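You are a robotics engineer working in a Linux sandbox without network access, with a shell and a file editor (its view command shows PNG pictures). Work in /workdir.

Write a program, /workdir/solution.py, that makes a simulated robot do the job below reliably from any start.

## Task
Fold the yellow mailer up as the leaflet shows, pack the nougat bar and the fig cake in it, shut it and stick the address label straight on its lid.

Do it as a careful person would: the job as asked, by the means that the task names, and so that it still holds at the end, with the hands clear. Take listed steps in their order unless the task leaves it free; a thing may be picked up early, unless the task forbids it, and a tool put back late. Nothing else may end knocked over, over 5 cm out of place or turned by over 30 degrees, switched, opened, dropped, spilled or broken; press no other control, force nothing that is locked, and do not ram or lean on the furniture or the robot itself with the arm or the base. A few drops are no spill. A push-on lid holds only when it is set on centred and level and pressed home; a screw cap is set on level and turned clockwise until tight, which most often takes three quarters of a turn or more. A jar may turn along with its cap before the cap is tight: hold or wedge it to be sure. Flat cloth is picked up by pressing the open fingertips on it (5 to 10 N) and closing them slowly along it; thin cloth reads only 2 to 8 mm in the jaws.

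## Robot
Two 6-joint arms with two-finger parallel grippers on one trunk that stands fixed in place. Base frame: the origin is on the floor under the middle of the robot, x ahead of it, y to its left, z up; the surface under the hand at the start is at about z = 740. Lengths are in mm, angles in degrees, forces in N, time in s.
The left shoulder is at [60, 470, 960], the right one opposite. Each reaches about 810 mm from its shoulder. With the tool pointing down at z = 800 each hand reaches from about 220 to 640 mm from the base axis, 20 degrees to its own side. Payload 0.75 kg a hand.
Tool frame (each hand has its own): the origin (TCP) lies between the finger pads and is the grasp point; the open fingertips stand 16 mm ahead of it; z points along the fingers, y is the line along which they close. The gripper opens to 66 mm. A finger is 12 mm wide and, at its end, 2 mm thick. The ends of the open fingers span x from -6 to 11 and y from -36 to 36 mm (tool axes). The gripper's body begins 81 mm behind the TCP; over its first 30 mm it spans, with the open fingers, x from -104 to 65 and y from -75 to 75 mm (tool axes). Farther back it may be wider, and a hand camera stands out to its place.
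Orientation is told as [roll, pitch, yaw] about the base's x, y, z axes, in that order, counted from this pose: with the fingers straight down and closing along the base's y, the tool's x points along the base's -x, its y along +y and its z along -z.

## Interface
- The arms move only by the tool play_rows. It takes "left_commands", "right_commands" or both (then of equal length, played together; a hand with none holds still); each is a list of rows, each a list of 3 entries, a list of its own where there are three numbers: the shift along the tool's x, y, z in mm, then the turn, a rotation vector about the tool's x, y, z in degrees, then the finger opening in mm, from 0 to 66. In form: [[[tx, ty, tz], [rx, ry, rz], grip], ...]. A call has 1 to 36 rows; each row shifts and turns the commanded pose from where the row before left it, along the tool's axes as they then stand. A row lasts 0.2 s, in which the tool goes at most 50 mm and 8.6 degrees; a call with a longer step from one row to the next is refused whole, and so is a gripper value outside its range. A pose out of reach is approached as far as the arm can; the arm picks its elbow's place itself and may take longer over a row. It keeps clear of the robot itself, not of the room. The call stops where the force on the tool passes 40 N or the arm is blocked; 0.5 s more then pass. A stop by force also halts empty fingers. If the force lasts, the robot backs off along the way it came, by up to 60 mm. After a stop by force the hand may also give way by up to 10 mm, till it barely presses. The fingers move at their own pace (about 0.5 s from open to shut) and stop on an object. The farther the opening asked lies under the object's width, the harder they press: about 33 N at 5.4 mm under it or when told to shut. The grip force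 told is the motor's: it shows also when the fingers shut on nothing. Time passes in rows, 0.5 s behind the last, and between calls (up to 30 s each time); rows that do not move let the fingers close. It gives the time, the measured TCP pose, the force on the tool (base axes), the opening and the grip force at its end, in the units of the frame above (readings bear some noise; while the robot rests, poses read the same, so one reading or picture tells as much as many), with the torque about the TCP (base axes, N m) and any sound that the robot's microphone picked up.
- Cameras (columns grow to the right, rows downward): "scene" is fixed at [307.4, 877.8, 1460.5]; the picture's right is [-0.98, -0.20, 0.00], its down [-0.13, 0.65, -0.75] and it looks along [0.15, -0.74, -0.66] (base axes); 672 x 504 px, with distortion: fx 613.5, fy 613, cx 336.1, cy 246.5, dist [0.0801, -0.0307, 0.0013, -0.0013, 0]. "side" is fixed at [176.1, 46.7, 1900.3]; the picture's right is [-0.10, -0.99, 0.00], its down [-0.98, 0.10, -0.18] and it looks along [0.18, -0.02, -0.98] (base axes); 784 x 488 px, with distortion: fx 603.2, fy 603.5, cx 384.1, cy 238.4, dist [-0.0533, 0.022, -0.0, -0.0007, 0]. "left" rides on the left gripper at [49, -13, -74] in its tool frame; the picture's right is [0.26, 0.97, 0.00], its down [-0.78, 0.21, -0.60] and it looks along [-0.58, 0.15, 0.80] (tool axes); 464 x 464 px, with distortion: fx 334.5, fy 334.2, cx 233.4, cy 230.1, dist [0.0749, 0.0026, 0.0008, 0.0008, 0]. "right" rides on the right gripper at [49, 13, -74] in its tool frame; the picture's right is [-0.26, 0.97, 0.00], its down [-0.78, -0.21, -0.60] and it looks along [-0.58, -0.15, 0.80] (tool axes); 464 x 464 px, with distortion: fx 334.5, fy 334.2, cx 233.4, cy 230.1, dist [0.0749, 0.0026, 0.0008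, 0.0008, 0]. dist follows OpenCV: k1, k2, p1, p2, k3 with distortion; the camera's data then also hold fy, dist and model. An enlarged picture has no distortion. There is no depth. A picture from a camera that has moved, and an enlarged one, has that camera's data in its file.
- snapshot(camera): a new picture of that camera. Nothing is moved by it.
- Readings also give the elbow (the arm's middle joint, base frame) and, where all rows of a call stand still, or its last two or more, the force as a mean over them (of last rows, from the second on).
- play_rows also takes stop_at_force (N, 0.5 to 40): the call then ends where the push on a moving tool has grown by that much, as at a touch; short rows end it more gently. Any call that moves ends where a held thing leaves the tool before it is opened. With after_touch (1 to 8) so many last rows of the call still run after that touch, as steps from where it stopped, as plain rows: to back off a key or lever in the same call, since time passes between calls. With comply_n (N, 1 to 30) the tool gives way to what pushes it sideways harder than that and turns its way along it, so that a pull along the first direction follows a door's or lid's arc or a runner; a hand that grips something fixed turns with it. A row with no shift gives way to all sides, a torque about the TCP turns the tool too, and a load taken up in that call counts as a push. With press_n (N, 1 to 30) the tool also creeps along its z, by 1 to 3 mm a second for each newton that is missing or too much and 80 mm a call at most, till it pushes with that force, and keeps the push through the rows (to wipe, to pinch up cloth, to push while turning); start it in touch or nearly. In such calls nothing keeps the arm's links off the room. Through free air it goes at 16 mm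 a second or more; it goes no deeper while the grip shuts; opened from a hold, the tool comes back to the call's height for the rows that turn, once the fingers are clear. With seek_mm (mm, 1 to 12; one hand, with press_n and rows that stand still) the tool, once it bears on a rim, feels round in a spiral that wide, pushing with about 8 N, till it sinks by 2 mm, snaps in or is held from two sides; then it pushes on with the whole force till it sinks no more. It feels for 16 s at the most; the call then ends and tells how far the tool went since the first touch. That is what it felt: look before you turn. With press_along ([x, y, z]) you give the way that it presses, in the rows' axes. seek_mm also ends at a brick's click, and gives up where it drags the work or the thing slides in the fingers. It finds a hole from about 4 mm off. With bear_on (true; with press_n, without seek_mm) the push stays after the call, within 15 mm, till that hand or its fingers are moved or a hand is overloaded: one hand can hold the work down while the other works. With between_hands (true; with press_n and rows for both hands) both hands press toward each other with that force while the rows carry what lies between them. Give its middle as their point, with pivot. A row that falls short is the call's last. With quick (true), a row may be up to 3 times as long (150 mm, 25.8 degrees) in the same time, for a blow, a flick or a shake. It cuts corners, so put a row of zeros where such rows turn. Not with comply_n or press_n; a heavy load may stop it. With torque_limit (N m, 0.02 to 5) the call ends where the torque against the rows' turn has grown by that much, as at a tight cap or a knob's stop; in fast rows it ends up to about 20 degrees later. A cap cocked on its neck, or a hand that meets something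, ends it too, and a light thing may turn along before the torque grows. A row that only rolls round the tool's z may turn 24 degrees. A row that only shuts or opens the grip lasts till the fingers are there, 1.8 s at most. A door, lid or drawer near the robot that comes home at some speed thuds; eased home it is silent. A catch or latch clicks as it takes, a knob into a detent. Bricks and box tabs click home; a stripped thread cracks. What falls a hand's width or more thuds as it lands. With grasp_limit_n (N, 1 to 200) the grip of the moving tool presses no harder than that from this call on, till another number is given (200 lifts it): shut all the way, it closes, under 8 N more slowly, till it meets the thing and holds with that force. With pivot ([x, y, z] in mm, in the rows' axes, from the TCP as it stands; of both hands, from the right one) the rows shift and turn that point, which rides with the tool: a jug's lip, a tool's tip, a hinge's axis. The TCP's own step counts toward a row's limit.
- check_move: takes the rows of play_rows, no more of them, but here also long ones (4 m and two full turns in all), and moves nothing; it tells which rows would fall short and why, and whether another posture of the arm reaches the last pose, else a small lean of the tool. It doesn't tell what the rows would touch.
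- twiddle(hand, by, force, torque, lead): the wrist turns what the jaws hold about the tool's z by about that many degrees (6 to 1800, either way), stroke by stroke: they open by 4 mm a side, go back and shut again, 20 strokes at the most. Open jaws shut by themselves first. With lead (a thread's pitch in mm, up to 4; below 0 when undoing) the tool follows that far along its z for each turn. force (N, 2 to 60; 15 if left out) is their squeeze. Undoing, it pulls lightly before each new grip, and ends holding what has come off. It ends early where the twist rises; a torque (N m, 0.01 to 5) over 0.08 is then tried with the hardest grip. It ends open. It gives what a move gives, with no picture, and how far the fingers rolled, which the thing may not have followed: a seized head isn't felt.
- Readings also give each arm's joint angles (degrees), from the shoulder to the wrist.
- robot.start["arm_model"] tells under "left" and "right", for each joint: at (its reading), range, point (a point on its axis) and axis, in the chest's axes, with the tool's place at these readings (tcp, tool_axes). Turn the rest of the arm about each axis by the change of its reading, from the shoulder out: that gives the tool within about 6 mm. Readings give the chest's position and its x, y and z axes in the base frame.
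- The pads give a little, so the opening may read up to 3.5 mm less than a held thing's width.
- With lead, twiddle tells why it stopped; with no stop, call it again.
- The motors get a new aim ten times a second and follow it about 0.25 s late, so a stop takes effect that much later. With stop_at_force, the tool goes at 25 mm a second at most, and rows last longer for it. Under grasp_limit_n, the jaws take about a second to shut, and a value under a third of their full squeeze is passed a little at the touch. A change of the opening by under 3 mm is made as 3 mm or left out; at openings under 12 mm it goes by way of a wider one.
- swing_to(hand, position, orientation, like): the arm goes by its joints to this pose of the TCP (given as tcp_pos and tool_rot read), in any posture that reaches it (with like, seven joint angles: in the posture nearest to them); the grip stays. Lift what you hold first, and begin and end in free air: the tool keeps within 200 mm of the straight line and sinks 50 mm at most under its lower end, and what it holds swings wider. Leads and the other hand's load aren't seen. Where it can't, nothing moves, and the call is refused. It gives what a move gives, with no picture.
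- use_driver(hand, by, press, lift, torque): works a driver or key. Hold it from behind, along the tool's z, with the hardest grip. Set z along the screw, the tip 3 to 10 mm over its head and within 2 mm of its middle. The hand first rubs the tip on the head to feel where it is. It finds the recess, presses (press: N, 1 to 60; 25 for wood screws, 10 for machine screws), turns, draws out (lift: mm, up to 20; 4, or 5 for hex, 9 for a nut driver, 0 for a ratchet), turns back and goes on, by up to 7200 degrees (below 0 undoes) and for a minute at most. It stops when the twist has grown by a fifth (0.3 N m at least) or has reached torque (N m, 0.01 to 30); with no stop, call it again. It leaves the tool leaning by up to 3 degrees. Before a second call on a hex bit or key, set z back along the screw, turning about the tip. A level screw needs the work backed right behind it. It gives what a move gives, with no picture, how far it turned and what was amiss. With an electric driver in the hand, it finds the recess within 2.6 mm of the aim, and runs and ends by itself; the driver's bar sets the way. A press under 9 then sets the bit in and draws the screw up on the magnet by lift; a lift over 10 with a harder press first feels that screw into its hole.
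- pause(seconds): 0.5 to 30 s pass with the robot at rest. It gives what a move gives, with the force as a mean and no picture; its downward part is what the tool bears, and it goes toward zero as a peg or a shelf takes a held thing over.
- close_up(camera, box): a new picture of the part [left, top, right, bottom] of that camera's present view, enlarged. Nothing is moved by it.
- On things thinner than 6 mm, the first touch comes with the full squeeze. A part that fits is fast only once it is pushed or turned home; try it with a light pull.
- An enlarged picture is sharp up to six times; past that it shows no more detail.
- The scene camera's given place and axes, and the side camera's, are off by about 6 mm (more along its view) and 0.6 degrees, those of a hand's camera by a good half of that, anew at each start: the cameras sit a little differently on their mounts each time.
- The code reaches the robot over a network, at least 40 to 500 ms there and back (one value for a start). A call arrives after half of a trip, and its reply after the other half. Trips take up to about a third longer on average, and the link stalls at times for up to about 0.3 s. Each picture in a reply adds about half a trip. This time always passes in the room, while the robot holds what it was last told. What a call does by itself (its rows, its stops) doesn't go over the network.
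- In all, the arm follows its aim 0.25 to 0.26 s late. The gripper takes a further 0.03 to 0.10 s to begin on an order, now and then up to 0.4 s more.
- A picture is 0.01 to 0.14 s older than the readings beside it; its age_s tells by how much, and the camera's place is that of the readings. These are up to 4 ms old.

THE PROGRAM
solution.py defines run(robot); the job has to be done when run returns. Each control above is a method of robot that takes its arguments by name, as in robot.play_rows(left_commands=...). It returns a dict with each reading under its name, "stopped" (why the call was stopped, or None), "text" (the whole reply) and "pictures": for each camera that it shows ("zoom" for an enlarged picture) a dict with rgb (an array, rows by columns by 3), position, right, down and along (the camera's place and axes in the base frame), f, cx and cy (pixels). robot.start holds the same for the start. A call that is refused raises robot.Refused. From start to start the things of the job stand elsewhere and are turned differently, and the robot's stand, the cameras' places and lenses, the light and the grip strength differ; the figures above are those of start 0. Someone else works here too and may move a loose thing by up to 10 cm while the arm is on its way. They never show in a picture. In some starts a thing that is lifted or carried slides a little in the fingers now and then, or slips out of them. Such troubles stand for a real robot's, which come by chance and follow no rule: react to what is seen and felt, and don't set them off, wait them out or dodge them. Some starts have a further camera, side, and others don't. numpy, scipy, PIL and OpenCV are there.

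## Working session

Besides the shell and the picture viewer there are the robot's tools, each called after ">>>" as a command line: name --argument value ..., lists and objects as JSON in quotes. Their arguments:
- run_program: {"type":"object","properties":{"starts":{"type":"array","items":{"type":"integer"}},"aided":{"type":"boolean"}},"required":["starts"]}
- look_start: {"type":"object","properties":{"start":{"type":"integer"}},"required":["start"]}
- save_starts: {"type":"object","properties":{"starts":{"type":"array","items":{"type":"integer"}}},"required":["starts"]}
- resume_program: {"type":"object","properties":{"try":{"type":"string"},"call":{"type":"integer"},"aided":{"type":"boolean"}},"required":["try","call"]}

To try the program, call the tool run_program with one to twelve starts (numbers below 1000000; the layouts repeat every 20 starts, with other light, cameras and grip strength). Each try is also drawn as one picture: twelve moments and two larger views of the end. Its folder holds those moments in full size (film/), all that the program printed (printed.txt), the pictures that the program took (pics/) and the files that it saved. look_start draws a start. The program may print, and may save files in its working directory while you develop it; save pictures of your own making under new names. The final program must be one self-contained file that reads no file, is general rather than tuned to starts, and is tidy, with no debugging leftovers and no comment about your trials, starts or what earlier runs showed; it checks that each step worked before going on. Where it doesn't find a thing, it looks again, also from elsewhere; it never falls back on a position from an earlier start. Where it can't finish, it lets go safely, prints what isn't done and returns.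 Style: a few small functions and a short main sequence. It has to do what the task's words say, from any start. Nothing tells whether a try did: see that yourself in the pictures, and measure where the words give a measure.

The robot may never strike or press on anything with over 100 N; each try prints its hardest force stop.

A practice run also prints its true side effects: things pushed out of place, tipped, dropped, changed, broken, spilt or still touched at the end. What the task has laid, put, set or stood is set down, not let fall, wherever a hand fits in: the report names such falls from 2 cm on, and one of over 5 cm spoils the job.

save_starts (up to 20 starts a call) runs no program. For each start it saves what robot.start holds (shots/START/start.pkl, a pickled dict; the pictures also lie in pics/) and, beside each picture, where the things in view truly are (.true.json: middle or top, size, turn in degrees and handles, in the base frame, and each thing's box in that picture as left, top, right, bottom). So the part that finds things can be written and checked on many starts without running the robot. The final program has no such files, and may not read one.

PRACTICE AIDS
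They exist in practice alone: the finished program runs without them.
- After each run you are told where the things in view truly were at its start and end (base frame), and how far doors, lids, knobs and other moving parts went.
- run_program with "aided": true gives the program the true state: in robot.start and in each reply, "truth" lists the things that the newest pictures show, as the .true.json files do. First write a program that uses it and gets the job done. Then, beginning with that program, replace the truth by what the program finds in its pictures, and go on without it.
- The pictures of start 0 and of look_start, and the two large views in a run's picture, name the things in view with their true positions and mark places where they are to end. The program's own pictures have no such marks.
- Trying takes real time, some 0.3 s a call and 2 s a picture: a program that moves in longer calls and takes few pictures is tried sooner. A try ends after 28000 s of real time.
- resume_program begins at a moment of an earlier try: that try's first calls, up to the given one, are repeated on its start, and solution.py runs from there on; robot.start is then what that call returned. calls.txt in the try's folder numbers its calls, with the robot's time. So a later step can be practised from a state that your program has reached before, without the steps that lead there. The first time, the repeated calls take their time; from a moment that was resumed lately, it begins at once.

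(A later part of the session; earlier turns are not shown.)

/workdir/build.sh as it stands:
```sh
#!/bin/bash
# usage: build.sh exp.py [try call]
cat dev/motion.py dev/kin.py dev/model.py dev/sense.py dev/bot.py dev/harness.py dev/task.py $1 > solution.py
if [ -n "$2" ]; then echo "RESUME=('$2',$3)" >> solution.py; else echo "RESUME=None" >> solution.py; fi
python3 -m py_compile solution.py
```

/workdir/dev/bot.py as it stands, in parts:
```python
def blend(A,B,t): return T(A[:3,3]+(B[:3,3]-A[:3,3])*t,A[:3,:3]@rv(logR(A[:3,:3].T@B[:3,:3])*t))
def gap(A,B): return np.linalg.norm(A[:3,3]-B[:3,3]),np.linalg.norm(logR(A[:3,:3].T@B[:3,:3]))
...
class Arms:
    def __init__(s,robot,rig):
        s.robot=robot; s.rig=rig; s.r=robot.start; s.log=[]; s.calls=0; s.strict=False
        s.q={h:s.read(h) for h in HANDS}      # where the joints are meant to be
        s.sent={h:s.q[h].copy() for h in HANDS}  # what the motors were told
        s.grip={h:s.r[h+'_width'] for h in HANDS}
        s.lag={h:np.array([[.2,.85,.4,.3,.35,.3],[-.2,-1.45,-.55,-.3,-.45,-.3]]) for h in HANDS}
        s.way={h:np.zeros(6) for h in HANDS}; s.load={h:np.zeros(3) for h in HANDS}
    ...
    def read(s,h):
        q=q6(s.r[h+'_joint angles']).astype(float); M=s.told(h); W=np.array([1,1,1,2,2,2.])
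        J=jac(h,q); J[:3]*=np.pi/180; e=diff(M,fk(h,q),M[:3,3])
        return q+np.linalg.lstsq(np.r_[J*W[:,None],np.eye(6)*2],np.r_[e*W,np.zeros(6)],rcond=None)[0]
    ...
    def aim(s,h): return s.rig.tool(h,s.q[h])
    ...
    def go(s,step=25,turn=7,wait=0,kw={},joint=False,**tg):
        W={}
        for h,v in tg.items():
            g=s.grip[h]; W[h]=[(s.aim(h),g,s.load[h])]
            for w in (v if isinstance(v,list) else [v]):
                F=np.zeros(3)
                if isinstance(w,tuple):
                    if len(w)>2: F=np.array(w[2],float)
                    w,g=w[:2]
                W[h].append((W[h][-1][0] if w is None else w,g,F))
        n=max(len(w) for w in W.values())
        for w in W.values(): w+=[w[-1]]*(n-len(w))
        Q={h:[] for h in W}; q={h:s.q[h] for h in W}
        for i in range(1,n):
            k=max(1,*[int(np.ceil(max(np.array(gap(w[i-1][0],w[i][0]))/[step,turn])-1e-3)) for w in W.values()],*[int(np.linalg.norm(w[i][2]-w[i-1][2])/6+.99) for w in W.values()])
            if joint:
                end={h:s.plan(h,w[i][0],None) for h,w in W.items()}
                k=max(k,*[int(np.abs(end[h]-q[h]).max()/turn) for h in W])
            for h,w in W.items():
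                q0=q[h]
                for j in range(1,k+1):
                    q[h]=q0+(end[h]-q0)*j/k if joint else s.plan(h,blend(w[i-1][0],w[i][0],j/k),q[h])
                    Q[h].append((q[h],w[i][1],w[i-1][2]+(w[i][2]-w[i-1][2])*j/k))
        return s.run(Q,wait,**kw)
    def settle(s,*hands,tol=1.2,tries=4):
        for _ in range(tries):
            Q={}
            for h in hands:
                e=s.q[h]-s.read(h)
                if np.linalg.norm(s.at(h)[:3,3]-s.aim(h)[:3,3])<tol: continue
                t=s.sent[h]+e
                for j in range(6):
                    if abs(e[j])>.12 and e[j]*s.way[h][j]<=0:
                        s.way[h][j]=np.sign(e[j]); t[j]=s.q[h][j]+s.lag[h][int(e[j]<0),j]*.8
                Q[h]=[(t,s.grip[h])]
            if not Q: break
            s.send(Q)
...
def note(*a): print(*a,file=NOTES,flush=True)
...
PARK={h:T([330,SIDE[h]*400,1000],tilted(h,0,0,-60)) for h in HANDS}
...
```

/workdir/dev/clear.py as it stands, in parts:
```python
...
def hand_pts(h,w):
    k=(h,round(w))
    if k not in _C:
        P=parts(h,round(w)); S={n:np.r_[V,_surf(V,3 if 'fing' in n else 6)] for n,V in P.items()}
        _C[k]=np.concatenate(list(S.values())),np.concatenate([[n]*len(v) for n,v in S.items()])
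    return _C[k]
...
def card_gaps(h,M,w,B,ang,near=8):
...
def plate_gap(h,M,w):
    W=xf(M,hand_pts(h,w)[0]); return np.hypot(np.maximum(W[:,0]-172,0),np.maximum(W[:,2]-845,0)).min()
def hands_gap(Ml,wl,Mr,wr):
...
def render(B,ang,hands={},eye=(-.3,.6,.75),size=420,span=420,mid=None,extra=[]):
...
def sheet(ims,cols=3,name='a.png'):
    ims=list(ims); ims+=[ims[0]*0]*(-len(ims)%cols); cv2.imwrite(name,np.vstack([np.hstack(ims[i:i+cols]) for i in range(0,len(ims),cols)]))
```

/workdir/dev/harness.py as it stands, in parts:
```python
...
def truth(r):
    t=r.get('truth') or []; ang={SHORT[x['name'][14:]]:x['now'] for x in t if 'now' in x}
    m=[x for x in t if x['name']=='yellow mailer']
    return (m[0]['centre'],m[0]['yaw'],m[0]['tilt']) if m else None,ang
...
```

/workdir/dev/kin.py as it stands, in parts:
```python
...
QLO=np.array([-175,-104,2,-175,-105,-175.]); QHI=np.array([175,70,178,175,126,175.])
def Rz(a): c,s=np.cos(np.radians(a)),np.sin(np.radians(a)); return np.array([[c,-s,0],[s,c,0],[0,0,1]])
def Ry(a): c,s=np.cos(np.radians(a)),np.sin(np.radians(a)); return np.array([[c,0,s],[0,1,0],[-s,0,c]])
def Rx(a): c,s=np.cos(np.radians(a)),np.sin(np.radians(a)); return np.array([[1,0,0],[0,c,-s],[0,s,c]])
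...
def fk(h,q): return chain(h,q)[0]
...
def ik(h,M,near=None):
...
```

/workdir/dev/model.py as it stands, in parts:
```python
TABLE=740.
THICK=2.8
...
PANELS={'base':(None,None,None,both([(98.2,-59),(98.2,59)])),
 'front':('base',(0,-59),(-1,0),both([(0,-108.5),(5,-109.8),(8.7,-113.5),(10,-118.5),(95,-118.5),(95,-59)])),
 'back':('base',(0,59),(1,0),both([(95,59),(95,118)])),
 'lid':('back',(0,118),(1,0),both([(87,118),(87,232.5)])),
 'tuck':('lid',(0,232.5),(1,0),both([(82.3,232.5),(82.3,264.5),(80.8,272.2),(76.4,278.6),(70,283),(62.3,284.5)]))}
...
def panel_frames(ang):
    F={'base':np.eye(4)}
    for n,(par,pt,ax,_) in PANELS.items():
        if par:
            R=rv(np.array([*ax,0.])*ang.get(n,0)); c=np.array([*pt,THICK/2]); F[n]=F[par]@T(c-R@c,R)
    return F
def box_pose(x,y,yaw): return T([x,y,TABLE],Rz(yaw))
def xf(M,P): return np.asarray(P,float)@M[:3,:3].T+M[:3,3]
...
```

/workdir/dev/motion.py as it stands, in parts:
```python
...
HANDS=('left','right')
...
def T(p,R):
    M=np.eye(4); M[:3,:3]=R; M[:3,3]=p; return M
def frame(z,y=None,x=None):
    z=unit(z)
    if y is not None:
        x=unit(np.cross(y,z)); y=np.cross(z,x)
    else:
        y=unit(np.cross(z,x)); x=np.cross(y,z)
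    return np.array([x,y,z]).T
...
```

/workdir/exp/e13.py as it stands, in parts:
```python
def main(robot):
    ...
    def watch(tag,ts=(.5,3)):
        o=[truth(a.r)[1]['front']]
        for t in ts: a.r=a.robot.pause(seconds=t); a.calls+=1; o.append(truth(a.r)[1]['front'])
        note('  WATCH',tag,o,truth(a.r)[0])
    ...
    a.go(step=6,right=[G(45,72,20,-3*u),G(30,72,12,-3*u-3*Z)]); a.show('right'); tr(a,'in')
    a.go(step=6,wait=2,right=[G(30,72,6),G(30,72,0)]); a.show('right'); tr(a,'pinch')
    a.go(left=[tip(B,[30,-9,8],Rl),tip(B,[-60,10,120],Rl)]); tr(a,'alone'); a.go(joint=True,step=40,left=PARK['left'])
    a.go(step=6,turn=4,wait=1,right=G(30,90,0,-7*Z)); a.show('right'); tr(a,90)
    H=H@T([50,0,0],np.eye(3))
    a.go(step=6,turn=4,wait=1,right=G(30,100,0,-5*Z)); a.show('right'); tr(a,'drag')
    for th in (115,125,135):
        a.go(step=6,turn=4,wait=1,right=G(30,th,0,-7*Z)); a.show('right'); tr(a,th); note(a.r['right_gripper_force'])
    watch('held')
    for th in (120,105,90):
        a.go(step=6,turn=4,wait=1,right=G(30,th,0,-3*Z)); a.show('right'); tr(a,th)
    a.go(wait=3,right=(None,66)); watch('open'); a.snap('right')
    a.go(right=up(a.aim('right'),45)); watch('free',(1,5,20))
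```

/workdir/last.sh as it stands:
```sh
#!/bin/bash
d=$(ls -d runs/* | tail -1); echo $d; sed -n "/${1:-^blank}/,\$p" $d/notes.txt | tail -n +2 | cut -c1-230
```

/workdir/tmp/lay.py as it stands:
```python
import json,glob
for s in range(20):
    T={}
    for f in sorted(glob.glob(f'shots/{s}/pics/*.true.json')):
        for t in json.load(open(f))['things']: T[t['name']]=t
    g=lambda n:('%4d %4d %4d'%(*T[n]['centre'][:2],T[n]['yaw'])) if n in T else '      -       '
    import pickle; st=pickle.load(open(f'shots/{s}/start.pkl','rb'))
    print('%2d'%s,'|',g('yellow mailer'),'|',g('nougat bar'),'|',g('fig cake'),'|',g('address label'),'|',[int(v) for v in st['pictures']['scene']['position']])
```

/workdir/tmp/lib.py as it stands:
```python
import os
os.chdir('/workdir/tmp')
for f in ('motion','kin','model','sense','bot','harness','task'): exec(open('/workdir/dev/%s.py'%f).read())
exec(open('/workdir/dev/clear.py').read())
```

```bash
cd /workdir
python3 - <<'EOF'
s=open('exp/e13.py').read()
i=s.index("    watch('held')")
s=s[:i]+"""    def turn(th,f=7): a.go(step=8,turn=6,wait=1,right=G(30,th,0,-f*Z)); note('turn',th,truth(a.r)[1]['front'])
    def free(tag):
        a.go(wait=3,right=[(None,40)]); note('FREE',tag,truth(a.r)[1]['front'],truth(a.r)[0]); a.go(wait=3,right=(None,0))
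    watch('held',(30,30)); turn(95,3); free('after hold')
    for i in range(3): turn(135); turn(85,3)
    turn(95,3); free('after cycles')
    turn(110,3); free('from 110')
    turn(75,2); free('from 75')
    turn(60,2); free('from 60')
    turn(95,3); free('from 95')
    turn(115,5); turn(95,3); free('from 115')
    turn(135,5); turn(95,3); free('from 135')
"""
open('exp/e14.py','w').write(s)
EOF
./build.sh exp/e14.py 024_start11 87
```

```text
(no output)
```

>>> resume_program --try "024_start11" --call 87 --aided true

```text
start 11: the program ran to its end; ended at 271 s after 21 calls; force stops 0; side effects: sweets box front is still touched; picture: runs/025_start11/film.png
truly, at the start (base frame, mm): yellow mailer middle [333.0, -6.0, 741.0], turned -96.0 degrees; nougat bar middle [501.0, 412.0, 748.0], turned 69.0 degrees; yellow mailer inside top [337.0, -7.0, 743.0], turned -96.0 degrees; fig cake middle [291.0, 330.0, 749.0], turned 147.0 degrees; address label middle [477.0, -396.0, 816.0], turned -68.0 degrees; yellow mailer left inner wall middle [353.0, 186.0, 741.0], turned to 0.0 degrees (shut 90.0, open 0.0); yellow mailer left wall top middle [349.0, 154.0, 741.0], turned to 0.0 degrees (shut 90.0, open 0.0); yellow mailer left outer wall middle [346.0, 121.0, 741.0], turned to -0.0 degrees (shut 90.0, open 0.0); yellow mailer left back ear middle [432.0, 105.0, 741.0], turned to 0.0 degrees (shut 90.0, open 0.0); yellow mailer right outer wall middle [319.0, -134.0, 741.0], turned to -0.0 degrees (shut 90.0, open 0.0); yellow mailer right wall top middle [316.0, -166.0, 741.0], turned to 0.0 degrees (shut 90.0, open 0.0); yellow mailer right back ear middle [407.0, -136.0, 741.0], turned to 0.0 degrees (shut 90.0, open 0.0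); yellow mailer left front ear middle [258.0, 123.0, 741.0], turned to -0.0 degrees (shut 90.0, open 0.0); yellow mailer right inner wall middle [313.0, -198.0, 741.0], turned to 0.0 degrees (shut 90.0, open 0.0); yellow mailer right front ear middle [233.0, -118.0, 741.0], turned to -0.0 degrees (shut 90.0, open 0.0); yellow mailer back wall middle [421.0, -16.0, 741.0], turned to -0.0 degrees (shut 90.0, open 0.0)
truly, at the end (base frame, mm): yellow mailer middle [364.0, 1.0, 745.0], turned -91.0 degrees; nougat bar middle [501.0, 412.0, 748.0], turned 69.0 degrees; yellow mailer inside top [368.0, 1.0, 747.0], turned -91.0 degrees; fig cake middle [291.0, 330.0, 749.0], turned 147.0 degrees; address label middle [477.0, -396.0, 816.0], turned -68.0 degrees; yellow mailer front wall middle [291.0, 2.0, 772.0], turned to 62.1 degrees (shut 90.0, open 0.0); yellow mailer right front ear middle [288.0, -119.0, 770.0], turned to -1.3 degrees (shut 90.0, open 0.0); yellow mailer right outer wall middle [360.0, -127.0, 744.0], turned to 0.0 degrees (shut 90.0, open 0.0); yellow mailer left front ear middle [294.0, 123.0, 772.0], turned to -1.3 degrees (shut 90.0, open 0.0); yellow mailer right wall top middle [360.0, -160.0, 744.0], turned to -0.0 degrees (shut 90.0, open 0.0); yellow mailer back wall middle [452.0, -1.0, 744.0], turned to -0.0 degrees (shut 90.0, open 0.0); yellow mailer right inner wall middle [359.0, -192.0, 743.0], turned to -0.0 degrees (shut 90.0, open 0.0); yellow mailer left outer wall middle [367.0, 129.0, 746.0], turned to 0.2 degrees (shut 90.0, open 0.0); yellow mailer right back ear middle [448.0, -122.0, 743.0], turned to 0.4 degrees (shut 90.0, open 0.0); yellow mailer left wall top middle [367.0, 162.0, 747.0], turned to -0.0 degrees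 (shut 90.0, open 0.0); yellow mailer left back ear middle [454.0, 120.0, 745.0], turned to 0.3 degrees (shut 90.0, open 0.0)
truly, parts that move: yellow mailer left inner wall turns from 90 (shut) to 0 (open) degrees: 0 at the start, 0 to 0 on the way, -0 at the end; yellow mailer left wall top turns from 90 (shut) to 0 (open) degrees: 0 at the start, 0 to 0 on the way, -0 at the end; yellow mailer left outer wall turns from 90 (shut) to 0 (open) degrees: -0 at the start, -0 to 0.3 on the way, 0.2 at the end; yellow mailer left back ear turns from 90 (shut) to 0 (open) degrees: 0 at the start, 0 to 0.3 on the way, 0.3 at the end; yellow mailer right outer wall turns from 90 (shut) to 0 (open) degrees: -0 at the start, -0 to 0.4 on the way, 0 at the end; yellow mailer right wall top turns from 90 (shut) to 0 (open) degrees: 0 at the start, 0 to 0 on the way, -0 at the end; yellow mailer right back ear turns from 90 (shut) to 0 (open) degrees: 0 at the start, 0 to 0.4 on the way, 0.4 at the end; yellow mailer left front ear turns from 90 (shut) to 0 (open) degrees: -0 at the start, -2.2 to -0 on the way, -1.3 at the end
STOP 108 None ["right hand out of reach, approached as far as the arm can: row 3 (row 3: the arm would meet the robot's body; short by 9.0 mm and 3.0 degrees)"]
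FAIL stopped
```

```bash
cd /workdir; ./last.sh '^135 #'
```

```text
runs/025_start11
31.7
  WATCH held [135.2, 136.0, 136.1] ([360.0, 2.0, 741.0], -91.0, 0)
turn 95 94.8
FREE after hold 81.0 ([360.0, 2.0, 742.0], -91.0, 0)
turn 135 135.1
turn 85 84.7
turn 135 135.2
turn 85 84.6
turn 135 135.4
turn 85 84.7
turn 95 94.8
FREE after cycles 81.0 ([359.0, 3.0, 742.0], -91.0, 0)
turn 110 109.6
FREE from 110 86.4 ([363.0, 3.0, 742.0], -91.0, 0)
turn 75 74.7
FREE from 75 74.6 ([358.0, 0.0, 742.0], -91.0, 0)
FAIL stopped
```

```bash
cd /workdir
python3 tmp/lay.py; cat > dev/dry.py <<'EOF'
class IdealRig:
    def tool(s,h,q): return fk(h,q)
    def joints(s,h,M,near=None): return ik(h,M,near)
class Dry(Arms):
    """kinematic dry run: prints the least gaps of each call"""
    def __init__(s,box):
        s.rig=IdealRig(); s.box=box; s.calls=0; s.q={h:ik(h,PARK[h]) for h in HANDS}; s.grip={h:66 for h in HANDS}; s.load={h:np.zeros(3) for h in HANDS}
        s.states=None; s.ims=[]; s.r={'left_gripper_force':30,'right_gripper_force':30,'text':''}; s.eye=(-.5,.6,.7); s.near=6; s.quiet=False; s.dry=True
    def read(s,h): return s.q[h]
    def settle(s,*a,**k): pass
    def show(s,*a): pass
    def snap(s,*a): pass
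    def zoom(s,*a,**k): pass
    def run(s,Q,wait=0,**k):
        s.calls+=1; n=len(next(iter(Q.values()))); G={}; pl=99; hg=(99,''); zm={h:99 for h in Q}; qs={h:np.array([r[0] for r in Q[h]]) for h in Q}
        for i in range(n):
            for h in Q: s.q[h],s.grip[h],s.load[h]=Q[h][i]
            if s.quiet: continue
            B,ang=(s.box.B,s.box.ang) if s.states is None else s.states[s.rowsof[i]]
            if s.states is not None and i+1<n and s.rowsof[i+1]==s.rowsof[i]: continue
            M={h:fk(h,s.q[h]) for h in HANDS}
            for h in HANDS:
                w=s.grip[h]
                for g in card_gaps(h,M[h],w,B,ang,s.near):
                    a,b=g.split(':'); a=h[0].upper()+':'+a; G[a]=min(G.get(a,99),int(b))
                if h in Q: pl=min(pl,plate_gap(h,M[h],w)); zm[h]=min(zm[h],xf(M[h],hand_pts(h,w)[0])[:,2].min()-TABLE)
            hg=min(hg,hands_gap(M['left'],s.grip['left'],M['right'],s.grip['right']))
        s.states=None
        if s.quiet: return True
        o=['#%d n%d'%(s.calls,n)]
        for h in Q:
            q=qs[h]; bad=(q<QLO+3).any() or (q>QHI-3).any() or (abs(q[:,4])<13).any()
            o.append('%s%s%s z%.0f'%(h[0].upper(),'!!' if bad else '',str(q[-1].round().astype(int)).replace('  ',' '),zm[h])+(' j5min %.0f j2max %.0f'%(abs(q[:,4]).min(),q[:,1].max()) if bad else ''))
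        if pl<40: o.append('PLATE %.0f'%pl)
        if hg[0]<30: o.append('HANDS %.0f %s'%hg)
        print(' '.join(o),' '.join('%s:%d'%kv for kv in G.items()))
        return True
    def pic(s,eye=None,**k): s.ims.append(render(s.box.B,s.box.ang,{h:(fk(h,s.q[h]),s.grip[h]) for h in HANDS},eye or s.eye,**{'size':340,**k}))
def tr(a,tag=''):
    if not a.quiet: print('   --',tag)
def look(a,box,*k,**kw): pass
def note(*a): pass
EOF
echo "exec(open('/workdir/dev/dry.py').read())" >> tmp/lib.py
python3 - <<'EOF'
b=open('/workdir/dev/bot.py').read()
b=b.replace("Q={h:[] for h in W}; q={h:s.q[h] for h in W}\n","Q={h:[] for h in W}; q={h:s.q[h] for h in W}; s.rowsof=[]\n")
b=b.replace("            for h,w in W.items():\n                q0=q[h]\n","            s.rowsof+=[i-1]*k\n            for h,w in W.items():\n                q0=q[h]\n")
b=b.replace("    def settle(s,","""    def follow(s,box,fn,values,**k):
        W={}; s.states=[]
        for v in values:
            for h,w in fn(v).items(): W.setdefault(h,[]).append(w)
            s.states.append((box.B.copy(),dict(box.ang)))
        return s.go(**W,**k)
    def settle(s,""")
b=b.replace("s.strict=False","s.strict=False; s.dry=False")
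open('/workdir/dev/bot.py','w').write(b)
EOF
```

```text
 0 |  324  -52  -77 |  542  318  -71 |  403  312   29 |  391 -365 -125 | [307, 877, 1460]
 1 |  514   -8   89 |  523  313 -134 |  381  317   62 |  394 -289 -103 | [-306, 946, 2253]
 2 |  498   13   91 |  408  324  156 |  525  443  117 |  421 -281 -109 | [99, 857, 1566]
 3 |  233  138  -81 |  449  485  -53 |  238  419 -154 |  465 -336  -73 | [81, 1180, 1713]
 4 |  346   89 -155 |  496  336  102 |  253  360 -156 |  246 -306  -70 | [339, -515, 1708]
 5 |  340   -4 -116 |  457  350 -177 |  298  340    9 |  510 -318 -110 | [-38, 1190, 2142]
 6 |  293    1 -102 |  381  505  155 |  289  340  135 |  347 -287  -77 | [80, 789, 1523]
 7 |  295   36 -105 |  451  324  111 |  308  386  -15 |  396 -347  -78 | [126, 614, 1684]
 8 |  354  -46  -77 |  476  322  155 |  397  473   17 |  485 -268  -84 | [751, -357, 1669]
 9 |  331   -2  172 |  267  380 -151 |  432  287   11 |  391 -366  -63 | [-272, 683, 1939]
10 |  360  169  174 |  460  310  -13 |  487  407 -175 |  468 -319  -58 | [262, 943, 1411]
11 |  333   -6  -96 |  501  412   69 |  291  330  147 |  477 -396  -68 | [581, 749, 1519]
12 |  400   37   61 |  433  518   79 |  287  420  -59 |  429 -290  -79 | [34, 894, 1528]
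13 |  352   33 -171 |  372  493  -62 |  391  322 -119 |  344 -318  -85 | [156, 889, 1548]
14 |  311  121  -84 |  556  412  -69 |  407  398  109 |  466 -327  -55 | [224, 920, 1394]
15 |  328   93  -89 |  535  417 -134 |  511  614  117 |  383 -261  -93 | [128, 1006, 1448]
16 |  345  136 -122 |  529  378  163 |  306  571  108 |  303 -289 -100 | [99, 27, 1882]
17 |  322   10  -80 |  236  471    7 |  367  356 -175 |  292 -278  -91 | [-299, 960, 1666]
18 |  332   57  -64 |  465  350   77 |  233  334  106 |  331 -349  -76 | [272, 885, 1535]
19 |  256   45 -116 |  355  379   10 |  438  526  -45 |  293 -313  -82 | [138, 961, 1457]
```

```bash
cd /workdir; cp dev/task.py dev/task_old.py; cat > dev/task.py <<'EOF'
TIP=np.array([2.5,0,14.5])
EX,EY,EZ=np.eye(3)
HAND={1:'right',-1:'left'}
def shift(*p): return T(p,np.eye(3))
def tip(p,R,y=0):
    """tool pose with the fingertips' middle, or a point y beside it, at p"""
    return T(np.array(p,float)-R@(TIP+[0,y,0]),R)
def lean(tilt,az,roll=0):
    """fingers point down, leaning by tilt toward azimuth az; roll 0: they close in the leaning plane"""
    return Rz(az)@Ry(-tilt)@frame(-EZ,y=EX)@Rz(roll)
def polar(r,th,off=0): c,s=np.cos(np.radians(th)),np.sin(np.radians(th)); return np.array([r*c+off*s,0,r*s-off*c])
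def ramp(tilt,skew=0): return Ry(tilt)@frame(-EZ,y=EX)@Ry(skew)
def pinch(x,y,heading,cam):
    """tool pose that takes the flat blank by its faces at x, y"""
    return tip([x,y,THICK/2],frame(Rz(heading)@EX,x=cam*Rz(heading)@EY))
def span(a,b,step): return np.linspace(a,b,int(abs(b-a)/step+.99)+1)[1:] if a!=b else [b]
class Box:
    def __init__(s,B): s.B=B; s.ang={n:0. for n in PANELS}
    def panel(s,n): return s.B@panel_frames(s.ang)[n]
class Side:
    """the mailer as one hand sees it: that hand's end is +x, so that one set of moves serves both"""
    def __init__(s,box,sign): s.box=box; s.sign=sign; s.S=np.diag([sign,1,1,1.]); s.near=HAND[sign]; s.far=HAND[-sign]
    def name(s,n): return n if n in PANELS else n+'RL'[s.sign<0]
    def __getitem__(s,n): return s.box.ang[s.name(n)]
    def __setitem__(s,n,v): s.box.ang[s.name(n)]=float(v)
    def panel(s,n): return s.S@panel_frames(s.box.ang)[s.name(n)]@s.S
    def crease(s,n,along=0):
        """frame on a crease: x out along the unfolded panel, z the way it folds"""
        par,pt,ax,_=PANELS[n if n in PANELS else n+'R']; ax=np.array([*ax,0.]); par=par.rstrip('R')
        return s.panel(par)@T(np.array([*pt,THICK/2])+np.abs(ax)*along,np.c_[np.cross(EZ,ax),-ax,EZ])
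    def world(s,M): return s.box.B@s.S@M@np.diag([1,s.sign,1,1.])
    def put(s,M,w,F=(0,0,0)): return s.world(M),w,(s.box.B@s.S)[:3,:3]@F
def clamp(a,h,w=0): a.go(wait=3,**{h:(None,w,a.load[h])})
def back_off(a,h,d,w=None,**k): a.go(**{h:(a.aim(h)@shift(0,0,-d),a.grip[h] if w is None else w)},**k)
def raise_front(a,v):
    box=v.box; L,Hd=v.near,v.far; X=45; W=30; R=ramp(10,-10)
    H=v.crease('front',X); u=H[:3,0]
    hold=lambda z,F=0*EZ,y=5:v.put(tip([X,y,z],lean(35,0,90)),0,F)
    stand=lambda r,z,F=0*EZ:v.put(H@tip([r,0,z],R,W/2),W,F)
    def arc(th,r,N,off=0,R=R,w=W):
        v['front']=th; return {L:v.put(H@tip(polar(r,th,off),R,w/2),w,H[:3,:3]@polar(-N,th,-3))}
    a.go(joint=True,step=40,**{Hd:hold(35),L:stand(65.5,35)})
    a.go(**{Hd:hold(10),L:stand(65.5,8)}); a.settle(*HANDS,tries=2)
    a.go(step=4,**{Hd:[hold(3),hold(3,-20*EZ)],L:stand(65.5,0,-2*EZ)}); tr(a,'down')
    a.go(step=3,**{Hd:[hold(3,6*u-20*EZ),hold(3,6*u-20*EZ,-4.5)]}); tr(a,'drag')
    box.B=box.B@shift(*u*6)
    a.go(**{L:stand(59.5,0,-15*u-EZ)})
    a.follow(box,lambda t:arc(t,59.5,15),[2,5,7,10,15,20,25,30,35,40,45,50,55],step=8,wait=1); tr(a,'lifted')
    v['front']=24
    a.go(step=8,**{L:[v.put(H@tip(polar(r,t),R,W/2),W) for r,t in ((72,50),(72,25),(66,13))]}); tr(a,'let go')
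    a.go(step=5,**{L:v.put(H@tip(polar(55,13),R,W/2),W,-6*u)}); tr(a,'under')
    a.follow(box,lambda t:arc(t,54-(t-24)/6,6*(72-t)/48,10*(72-t)/48+1.4),span(24,72,6),step=8); tr(a,'pushed')
    a.follow(box,lambda k:arc(72,k[0],0,1.4,ramp(18,-10),k[1]),[(45,20),(30,12),(30,6),(30,2.8)],step=6)
    clamp(a,L); tr(a,'pinched')
    a.go(**{Hd:[hold(10),hold(120,y=20)@shift(0,0,-80)]}); a.go(joint=True,step=40,**{Hd:(PARK[Hd],66)})
    G=np.linalg.inv(v.panel('front'))@H@tip(polar(30,72),ramp(18,-10))
    return G
def carry(a,v,h,n,G,B=None,th=None,press=0,step=12,turn=4,bend=1,**k):
    """moves the mailer to B and turns the pinched panel to th"""
    box=v.box; B0=box.B; B=B0 if B is None else B; t0=v[n]; th=t0 if th is None else th
    d,r=gap(B0,B); N=max(1,int(max(d/step,(r+abs(th-t0))/turn)+.99))
    def at(t):
        box.B=blend(B0,B,t); v[n]=t0+(th-t0)*t**bend; return {h:(v.world(v.panel(n)@G),a.grip[h],-press*EZ)}
    a.follow(box,at,np.arange(1,N+1)/N,step=40,**k)
def tipped(B,deg,lift=0):
    c=np.array([0,-59,0.]); return shift(0,0,lift)@B@T(c-Rx(deg)@c,Rx(deg))
def crease_front(a,v,G,y):
    h=v.near
    carry(a,v,h,'front',G,th=90,press=7); tr(a,90)
    carry(a,v,h,'front',G,box_pose(345,y,-90),100,press=3); tr(a,'moved')
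    carry(a,v,h,'front',G,th=142,press=8,wait=1); tr(a,'over')
    carry(a,v,h,'front',G,th=100,press=3); tr(a,'back')
def raise_back(a,v,Gf,y):
    """v.near takes the back wall while v.far holds the mailer up by its front wall"""
    box=v.box; o=Side(box,-v.sign); h=v.near; flat=box_pose(395,y,-90)
    carry(a,o,v.far,'front',Gf,flat,84)
    carry(a,o,v.far,'front',Gf,tipped(flat,20,40),wait=2); tr(a,'tipped')
    G=pinch(80,84,210,1); M=v.panel('back')@G
    a.go(joint=True,step=40,**{h:v.put(shift(0,0,40)@M@shift(0,0,-100),60)})
    a.go(**{h:[v.put(M@shift(0,0,-90),60),v.put(M,60)]},step=15); a.settle(h); tr(a,'around')
    clamp(a,h); tr(a,'shut'); clamp(a,v.far,40); tr(a,'open')
    back_off(a,v.far,60); a.go(joint=True,step=40,**{v.far:PARK[v.far]}); tr(a,'alone')
    carry(a,v,h,'back',G,tipped(flat,20),12,press=2); tr(a,'down')
    carry(a,v,h,'back',G,tipped(flat,10),50,press=5); tr(a,50)
    carry(a,v,h,'back',G,flat,90,press=7); tr(a,90)
    carry(a,v,h,'back',G,th=125,press=8,wait=1); tr(a,'over')
    carry(a,v,h,'back',G,th=91,press=7,wait=1); tr(a,'back')
    return G
EOF
cat > tmp/t.py <<'EOF'
exec(open('/workdir/tmp/lib.py').read())
box=Box(box_pose(435,30,-90)); a=Dry(box); L=Side(box,-1); R=Side(box,1)
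G=raise_front(a,L); a.pic(); crease_front(a,L,G,30); Gb=raise_back(a,R,G,30); a.pic()
sheet(a.ims,2)
EOF
python3 tmp/t.py
```

```text
#1 n31 R[ 48 59 53 33 45 119] z31 L[ 58 30 102 -5 34 -29] z35 HANDS 22 finger+1/rail 
#2 n2 R[ 48 62 52 34 44 117] z6 L[ 58 34 102 -6 31 -29] z8 HANDS 22 finger+1/rail R:base/finger+1:4
#3 n6 R[ 48 63 52 34 43 117] z-1 L[ 58 35 102 -6 29 -28] z-0 HANDS 22 finger+1/rail L:front/finger-1:6 R:base/finger+1:-1 L:front/finger+1:2
   -- down
#4 n5 R[ 49 61 55 35 41 116] z-1 HANDS 19 finger+1/rail L:front/finger+1:2 R:base/finger+1:-1
   -- drag
#5 n3 L[ 58 35 102 -6 29 -28] z-0 HANDS 19 finger+1/rail L:front/finger-1:-1 R:base/finger+1:-1
#6 n13 L[ 55 31 97 -4 38 -33] z2 HANDS 19 finger+1/rail L:front/finger-1:-1 R:base/finger+1:-1
   -- lifted
#7 n9 L[ 58 33 102 -6 31 -28] z14 HANDS 20 finger+1/rail R:base/finger+1:-1 L:front/finger+1:2
   -- let go
#8 n3 L[ 57 34 101 -5 32 -30] z12 HANDS 19 finger+1/rail L:front/finger+1:2 R:base/finger+1:-1 L:front/finger-1:1
   -- under
#9 n8 L[ 53 33 95 -3 38 -36] z17 HANDS 15 finger+1/finger-1 L:front/finger-1:-1 R:base/finger+1:-1 R:front/rail:3
   -- pushed
#10 n7 L[ 57 33 101 -19 29 -19] z27 HANDS 19 finger+1/rail L:front/finger-1:0 R:base/finger+1:-1 R:front/rail:3 L:front/finger+1:0
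#11 n1 L[ 57 33 101 -19 29 -19] z28 HANDS 19 finger+1/rail L:front/finger+1:-1 R:base/finger+1:-1 R:front/rail:3
   -- pinchedTraceback (most recent call last):
  File "/workdir/tmp/t.py", line 3, in <module>
    G=raise_front(a,L); a.pic(); crease_front(a,L,G,30); Gb=raise_back(a,R,G,30); a.pic()
  File "<string>", line 55, in raise_front
ValueError: setting an array element with a sequence. The requested array has an inhomogeneous shape after 1 dimensions. The detected shape was (3,) + inhomogeneous part.
```

```bash
cd /workdir; python3 - <<'EOF'
s=open('dev/task.py').read()
s=s.replace("a.go(**{Hd:[hold(10),hold(120,y=20)@shift(0,0,-80)]});","a.go(**{Hd:hold(12)}); back_off(a,Hd,130);")
s=s.replace("X=45; W=30","X=30; W=30").replace("y=5:v.put(tip([X,y,z],lean(35,0,90))","y=8:v.put(tip([X,y,z],lean(31,0,90))").replace("-20*EZ,-4.5)","-20*EZ,-1.5)")
open('dev/task.py','w').write(s)
EOF
python3 tmp/t.py
```

```text
#1 n32 R[ 47 58 53 28 48 123] z32 L[ 59 32 98 -5 36 -28] z35 HANDS 19 finger+1/rail 
#2 n2 R[ 47 61 52 29 46 121] z7 L[ 59 36 98 -6 32 -28] z8 HANDS 20 finger+1/rail R:base/finger+1:4
#3 n6 R[ 47 62 52 29 46 121] z-0 L[ 59 37 98 -6 31 -27] z-0 HANDS 20 finger+1/rail L:front/finger-1:6 R:base/finger+1:-1 L:front/finger+1:2
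   -- down
#4 n5 R[ 48 60 56 30 44 120] z-0 HANDS 15 finger+1/rail L:front/finger+1:2 R:base/finger+1:-1
   -- drag
#5 n3 L[ 59 37 98 -6 31 -27] z-0 HANDS 15 finger+1/rail L:front/finger-1:-1 R:base/finger+1:-1
#6 n13 L[ 56 33 94 -4 40 -32] z2 HANDS 13 finger+1/rail L:front/finger-1:-1 R:base/finger+1:-1
   -- lifted
#7 n9 L[ 59 34 99 -6 33 -27] z14 HANDS 16 finger+1/rail R:base/finger+1:-1 L:front/finger+1:2
   -- let go
#8 n3 L[ 58 36 97 -6 33 -29] z12 HANDS 13 finger+1/rail L:front/finger+1:2 R:base/finger+1:-1 L:front/finger-1:1
   -- under
#9 n8 L[ 54 35 91 -3 40 -35] z17 HANDS 13 finger+1/rail L:front/finger-1:-1 R:base/finger+1:-1
   -- pushed
#10 n7 L[ 58 35 97 -19 31 -19] z27 HANDS 13 finger+1/rail L:front/finger-1:0 R:base/finger+1:-1
#11 n1 L[ 58 35 97 -19 31 -19] z28 HANDS 13 finger+1/rail L:front/finger+1:-1 R:base/finger+1:-1
   -- pinched
#12 n4 R[ 48 60 55 29 45 121] z2 HANDS 13 finger+1/rail L:front/finger+1:-1 R:base/finger+1:-1
#13 n6 R[ 43 39 72 29 50 118] z27 HANDS 19 dummy/rail L:front/finger+1:-1
#14 n31 R[ 15 -14 117  0  77 -103] z99 L:front/finger+1:-1
#15 n6 L[ 50 40 84  9 48 -45] z29 L:front/finger+1:-1
   -- 90
#16 n7 L[ 54 36 92 18 50 -46] z29 L:front/finger+1:-1
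   -- moved
#17 n11 L[ 42 65 54 41 97 -52] z13 L:front/finger+1:-1
   -- over
#18 n11 L[ 54 36 92 18 50 -46] z19 L:front/finger+1:-1
   -- back
#19 n5 L[ 56 35 95  1 39 -35] z30 L:front/finger+1:-1
#20 n6 L[ 66 27 105 -37 32  2] z36 L:front/finger+1:-1
   -- tipped
#21 n15 R[ 15 62 53 75 98 -44] z83 L:front/finger+1:-1
#22 n9 R!![ 25 69 50 80 89 -47] z29 j5min 89 j2max 70 L:front/finger+1:-1
   -- around
#23 n1 R!![ 25 69 50 80 89 -47] z29 j5min 89 j2max 69 L:front/finger+1:-1 R:back/finger+1:-1 R:bearR/finger+1:-1 R:wingR/finger+1:0
   -- shut
#24 n1 L[ 66 27 105 -37 32  2] z57 R:back/finger+1:-1 R:bearR/finger+1:-1 R:wingR/finger+1:0
   -- open
#25 n3 L[ 68 18 108 -33 39 -1] z75 R:back/finger+1:-1 R:bearR/finger+1:-1 R:wingR/finger+1:0
#26 n14 L[ 15 -14 117  0  77 -103] z99 R:back/finger+1:-1 R:bearR/finger+1:-1 R:wingR/finger+1:0
   -- alone
#27 n4 R!![ 25 68 55 77 82 -60] z6 j5min 82 j2max 69 R:back/finger+1:-1 R:bearR/finger+1:-1 R:wingR/finger+1:0
   -- down
#28 n12 R!![ 27 58 72 76 66 -91] z8 j5min 66 j2max 67 R:back/finger+1:-1 R:bearR/finger+1:-1 R:wingR/finger+1:0
   -- 50
#29 n13 R[ 31  50  91  92  48 -133] z17 R:back/finger+1:-1 R:bearR/finger+1:-1 R:wingR/finger+1:0
   -- 90
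#30 n9 R!![ 37  47 106 133  46 -198] z1 j5min 43 j2max 49 R:back/finger+1:-1 R:bearR/finger+1:-1 R:wingR/finger+1:0 R:innerR/cam:-1 R:fearR/rail:1 R:topR/rail:4
   -- over
#31 n9 R!![ 31  50  91  93  48 -134] z3 j5min 43 j2max 50 R:back/finger+1:-1 R:innerR/cam:0 R:bearR/finger+1:-1 R:fearR/rail:6 R:wingR/finger+1:0
   -- back
```

```bash
cd /workdir; python3 - <<'EOF'
s=open('dev/task.py').read()
i=s.index("def raise_back(")
s=s[:i]+'''def raise_back(a,v,Gf,y):
    """v.near takes the back wall while v.far holds the mailer up by its front wall"""
    box=v.box; o=Side(box,-v.sign); h=v.near; flat=box_pose(345,y,-90)
    carry(a,o,v.far,'front',Gf,tipped(flat,20,60),84,wait=2); tr(a,'tipped')
    G=pinch(80,88,210,1); M=v.panel('back')@G
    a.go(joint=True,step=40,**{h:v.put(shift(0,0,30)@M@shift(0,0,-100),60)})
    a.go(**{h:[v.put(M@shift(0,0,-90),60),v.put(M,60)]},step=15); a.settle(h); tr(a,'around')
    clamp(a,h); tr(a,'shut'); clamp(a,v.far,40); tr(a,'open')
    back_off(a,v.far,60); a.go(joint=True,step=40,**{v.far:PARK[v.far]}); tr(a,'alone')
    carry(a,v,h,'back',G,tipped(flat,20,0),25,press=2); tr(a,'down')
    flat=box_pose(400,y,-90)
    carry(a,v,h,'back',G,flat,90,press=7,bend=.8); tr(a,90)
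    carry(a,v,h,'back',G,th=110,press=8,wait=1); tr(a,'over')
    carry(a,v,h,'back',G,th=91,press=12,wait=1); tr(a,'back')
    return G
def fold_front_ear(a,v):
    h=v.near; G=pinch(134,-88,90,1); W=24
    def at(th,w=0,d=0): v['fear']=th; return {h:v.put(v.panel('fear')@G@shift(0,0,-d),w)}
    a.go(joint=True,step=40,**at(0,W,70)); a.go(step=15,**at(0,W)); clamp(a,h); tr(a,'ear pinched')
    v['front']=89
    a.follow(v.box,at,span(0,152,8),wait=1); tr(a,'ear over')
    a.follow(v.box,at,span(152,104,8)); clamp(a,h,W); tr(a,'ear open')
    back_off(a,h,70); v['fear']=90
def fold_back_ear(a,v):
    h=v.near
    def at(th,up=0):
        v['bear']=max(th,0); k=np.clip(th/90,0,1)
        R=Ry(38*(1-k))@Rx(32*min(1,1.4*k))@frame(-EZ,x=EX)
        p=[95,59-THICK/2,0]+Rz(-th)@[43,7,24+up]
        return {h:v.put(tip(p,R),0)}
    a.go(joint=True,step=40,**{h:(shift(0,0,0)@at(-15)[h][0]@shift(0,0,-70),0)}); a.go(step=15,**at(-15)); tr(a,'behind')
    a.follow(v.box,at,span(-15,158,8),wait=1); tr(a,'ear over')
    a.follow(v.box,at,span(158,104,8)); v['bear']=92; back_off(a,h,60); tr(a,'ear free')
def rocked(v,B,deg):
    c=np.array([-98.2*v.sign,0,0]); R=Ry(-deg*v.sign); return B@T(c-R@c,R)
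def fold_side(a,v,n,G):
    """v.far holds the mailer by panel n"""
    box=v.box; h=v.near; o=Side(box,-v.sign); B=box.B; Y=-8
    held=lambda press:{v.far:(o.world(o.panel(n)@G),0,-press*EZ)}
    def tool(r,tilt,w):
        p=xf(v.panel('inner'),[164+r,Y,-1]); R=Ry(tilt)@Rx(10)@frame(-EZ,x=EY); e=R[:,1]*np.sign(R[0,1])
        return T(p+e*w/2-R@TIP,R)
    carry(a,o,v.far,n,G,rocked(v,B,8),press=6,wait=1); tr(a,'rocked')
    R=Ry(28)@Rx(10)@frame(-EZ,x=EY); W=lambda M:B@v.S@M@np.diag([1,v.sign,1,1.])
    e=xf(np.linalg.inv(B@v.S)@box.B@v.S,[220.6,Y,0])
    a.go(joint=True,step=40,**{h:(W(tip(e+[22,0,50],R)),0)}); a.go(step=12,**{h:[W(tip(e+[15,0,-13],R)),W(tip(e+[1,0,-13],R))]}); tr(a,'at edge')
    def lower(t):
        box.B=rocked(v,B,8*(1-t)); v['outer']=21*t
        return {h:W(tip(e+[1-8*t,0,-13],R)),**held(6+9*t)}
    a.follow(box,lower,span(0,1,.2)); tr(a,'lowered')
    def rise(th):
        v['outer']=th; k=(th-21)/69; r=122.4-12*k
        return {h:v.put(tip([98.2,Y,1.4]+polar(r,th,3+10*(1-k)),R),0)}
    a.follow(box,rise,span(21,90,5),wait=1); tr(a,'up')
    def roll(th):
        v['top']=v['inner']=th/2; tilt=np.interp(th,[0,80,165],[28,25,0])
        P=xf(v.panel('inner'),[164+44,0,-1]); w=min(66,(99.6+np.interp(th,[0,60,90,170],[14,10,1,0])-P[0])/np.cos(np.radians(tilt)))
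        return {h:v.put(tool(44,tilt,w),w)}
    for t0,t1 in ((0,60),(60,100),(100,140),(140,180)):
        a.follow(box,roll,span(t0,t1,8),wait=1); tr(a,t1); a.show(h)
    clamp(a,h); tr(a,'squeezed'); a.show(h)
    clamp(a,h,30); tr(a,'open'); back_off(a,h,70)
'''
open('dev/task.py','w').write(s)
EOF
cat > tmp/t.py <<'EOF'
exec(open('/workdir/tmp/lib.py').read())
box=Box(box_pose(435,30,-90)); a=Dry(box); L=Side(box,-1); R=Side(box,1); a.quiet=True
G=raise_front(a,L); crease_front(a,L,G,30); a.quiet=False;  Gb=raise_back(a,R,G,30); a.pic()
fold_front_ear(a,L); a.pic(); fold_back_ear(a,L); a.pic(); fold_side(a,L,'back',Gb); a.pic()
sheet(a.ims,4)
EOF
python3 tmp/t.py | sed 's/R:back.finger+1:-1//; s/R:bearR.finger+1:-1//; s/R:wingR.finger+1:[0-9]//'
```

```text
#19 n9 L[ 72 22 109 -37 36  8] z36 PLATE 28 L:front/finger+1:-1
   -- tipped
#20 n15 R[ 17 52 71 75 94 -52] z95 L:front/finger+1:-1
#21 n9 R[ 27 57 70 81 85 -55] z50 L:front/finger+1:-1
   -- around
#22 n1 R[ 27 57 70 81 85 -55] z50 L:front/finger+1:-1   R:wingR/finger+1:-1
   -- shut
#23 n1 L[ 72 22 109 -37 36  8] z77 PLATE 28   R:wingR/finger+1:-1
   -- open
#24 n3 L[ 76 13 110 -33 44  5] z95 PLATE 40   R:wingR/finger+1:-1
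#25 n15 L[ 15 -14 117  0  77 -103] z99   R:wingR/finger+1:-1
   -- alone
#26 n7 R[ 29 54 80 79 71 -82] z29   R:wingR/finger+1:-1
   -- down
#27 n22 R[ 31  50  89  91  48 -131] z21   R:wingR/finger+1:-1
   -- 90
#28 n5 R[ 34  47 100 113  43 -168] z12   R:wingR/finger+1:-1
   -- over
#29 n5 R[ 31  50  90  92  48 -133] z14   R:wingR/finger+1:-1
   -- back
#30 n35 L[ 51 18 108 -6 51 144] z98   R:wingR/finger+1:-1
#31 n5 L[ 50 27 109 -7 40 145] z28   R:wingR/finger+1:-1
#32 n1 L[ 50 27 109 -7 40 145] z30 L:fearL/finger+1:-1   R:wingR/finger+1:-1
   -- ear pinched
#33 n38 L[52 39 85 -1 55 -9] z30 L:fearL/finger+1:-1   R:wingR/finger+1:-1 L:wingL/dummy:-1 L:lid/dummy:-1 L:tuck/dummy:-1 L:front/finger-1:-1
   -- ear over
#34 n12 L[48 38 88 -1 54 35] z30 L:front/finger-1:2 L:fearL/finger+1:-1   R:wingR/finger+1:-1 L:lid/dummy:-1 L:tuck/dummy:-1 L:wingL/dummy:-1
#35 n1 L[48 38 88 -1 54 35] z30 L:lid/dummy:-1 L:tuck/dummy:-1 L:wingL/dummy:-1   R:wingR/finger+1:-1
   -- ear open
#36 n3 L[48 31 85 -1 63 35] z54 L:lid/dummy:-1 L:tuck/dummy:-1   R:wingR/finger+1:-1
#37 n20 L[ 18  32  99  51  49 -107] z75 L:tuck/dummy:-1   R:wingR/finger+1:-1 L:wingL/finger+1:-1
#38 n5 L[ 23  41  95  56  43 -109] z20   R:wingR/finger+1:-1 L:bearL/finger-1:4
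   -- behind
#39 n22 L!![ 56 41 91 -46 38  0] z20 j5min 8 j2max 41 L:bearL/finger-1:-1   R:wingR/finger+1:-1 L:bearL/finger+1:-1 L:wingL/rail:0 L:fearL/finger-1:-1 L:lid/rail:4
   -- ear over
#40 n7 L[ 56 36 102 -52 34  7] z23 L:bearL/finger+1:-1   R:wingR/finger+1:-1 L:fearL/finger-1:-1 L:bearL/finger-1:-1
#41 n3 L[ 59 27 106 -46 39  4] z39 L:bearL/finger+1:-1 L:fearL/finger-1:1   R:wingR/finger+1:-1
   -- ear free
#42 n2 R[ 29  52  91 100  55 -142] z8   R:wingR/finger+1:-1 L:fearL/finger-1:-1
   -- rocked
#43 n22 L[ 19 10 129 48 31 162] z56 L:fearL/finger-1:3   R:wingR/finger+1:-1
#44 n8 L[ 23 22 128 68 23 143] z29   R:wingR/finger+1:-1 L:innerL/finger+1:-1
   -- at edge
#45 n5 L[ 24 22 128 68 22 144] z29 R[ 31  50  90  92  48 -133] z11 L:innerL/finger+1:-1   R:wingR/finger+1:-1
   -- lowered
#46 n14 L!![ 39 17 112 32 28 197] z41 j5min 23 j2max 20 L:innerL/finger+1:-1   R:wingR/finger+1:-1
   -- up
#47 n8 L!![ 42 23 109 29 25 201] z63 j5min 25 j2max 23 L:innerL/finger+1:-1   R:wingR/finger+1:-1
   -- 60
#48 n5 L!![ 45 29 104 13 27 216] z40 j5min 24 j2max 29 L:innerL/finger+1:0   R:wingR/finger+1:-1 L:outerL/finger-1:0 L:fearL/finger-1:3
   -- 100
#49 n5 L!![ 49 34 97 -5 37 233] z24 j5min 29 j2max 34 L:outerL/finger-1:0 L:innerL/finger+1:0 L:fearL/finger-1:3   R:wingR/finger+1:-1
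   -- 140
#50 n5 L!![ 50 37 95 -11 43 238] z15 j5min 39 j2max 37 L:outerL/finger-1:0 L:topL/finger-1:1 L:innerL/finger+1:0 L:fearL/finger-1:3   R:wingR/finger+1:-1 L:bearL/finger+1:4
   -- 180
#51 n1 L!![ 50 37 95 -11 43 238] z15 j5min 43 j2max 37 L:outerL/finger-1:-1 L:topL/finger+1:-1 L:innerL/finger+1:-1 L:bearL/finger+1:3 L:fearL/finger-1:-1   R:wingR/finger+1:-1
   -- squeezed
#52 n1 L!![ 50 37 95 -11 43 238] z15 j5min 43 j2max 37   R:wingR/finger+1:-1
   -- open
#53 n3 L!![ 51 28 95 -10 51 237] z38 j5min 45 j2max 34   R:wingR/finger+1:-1
```

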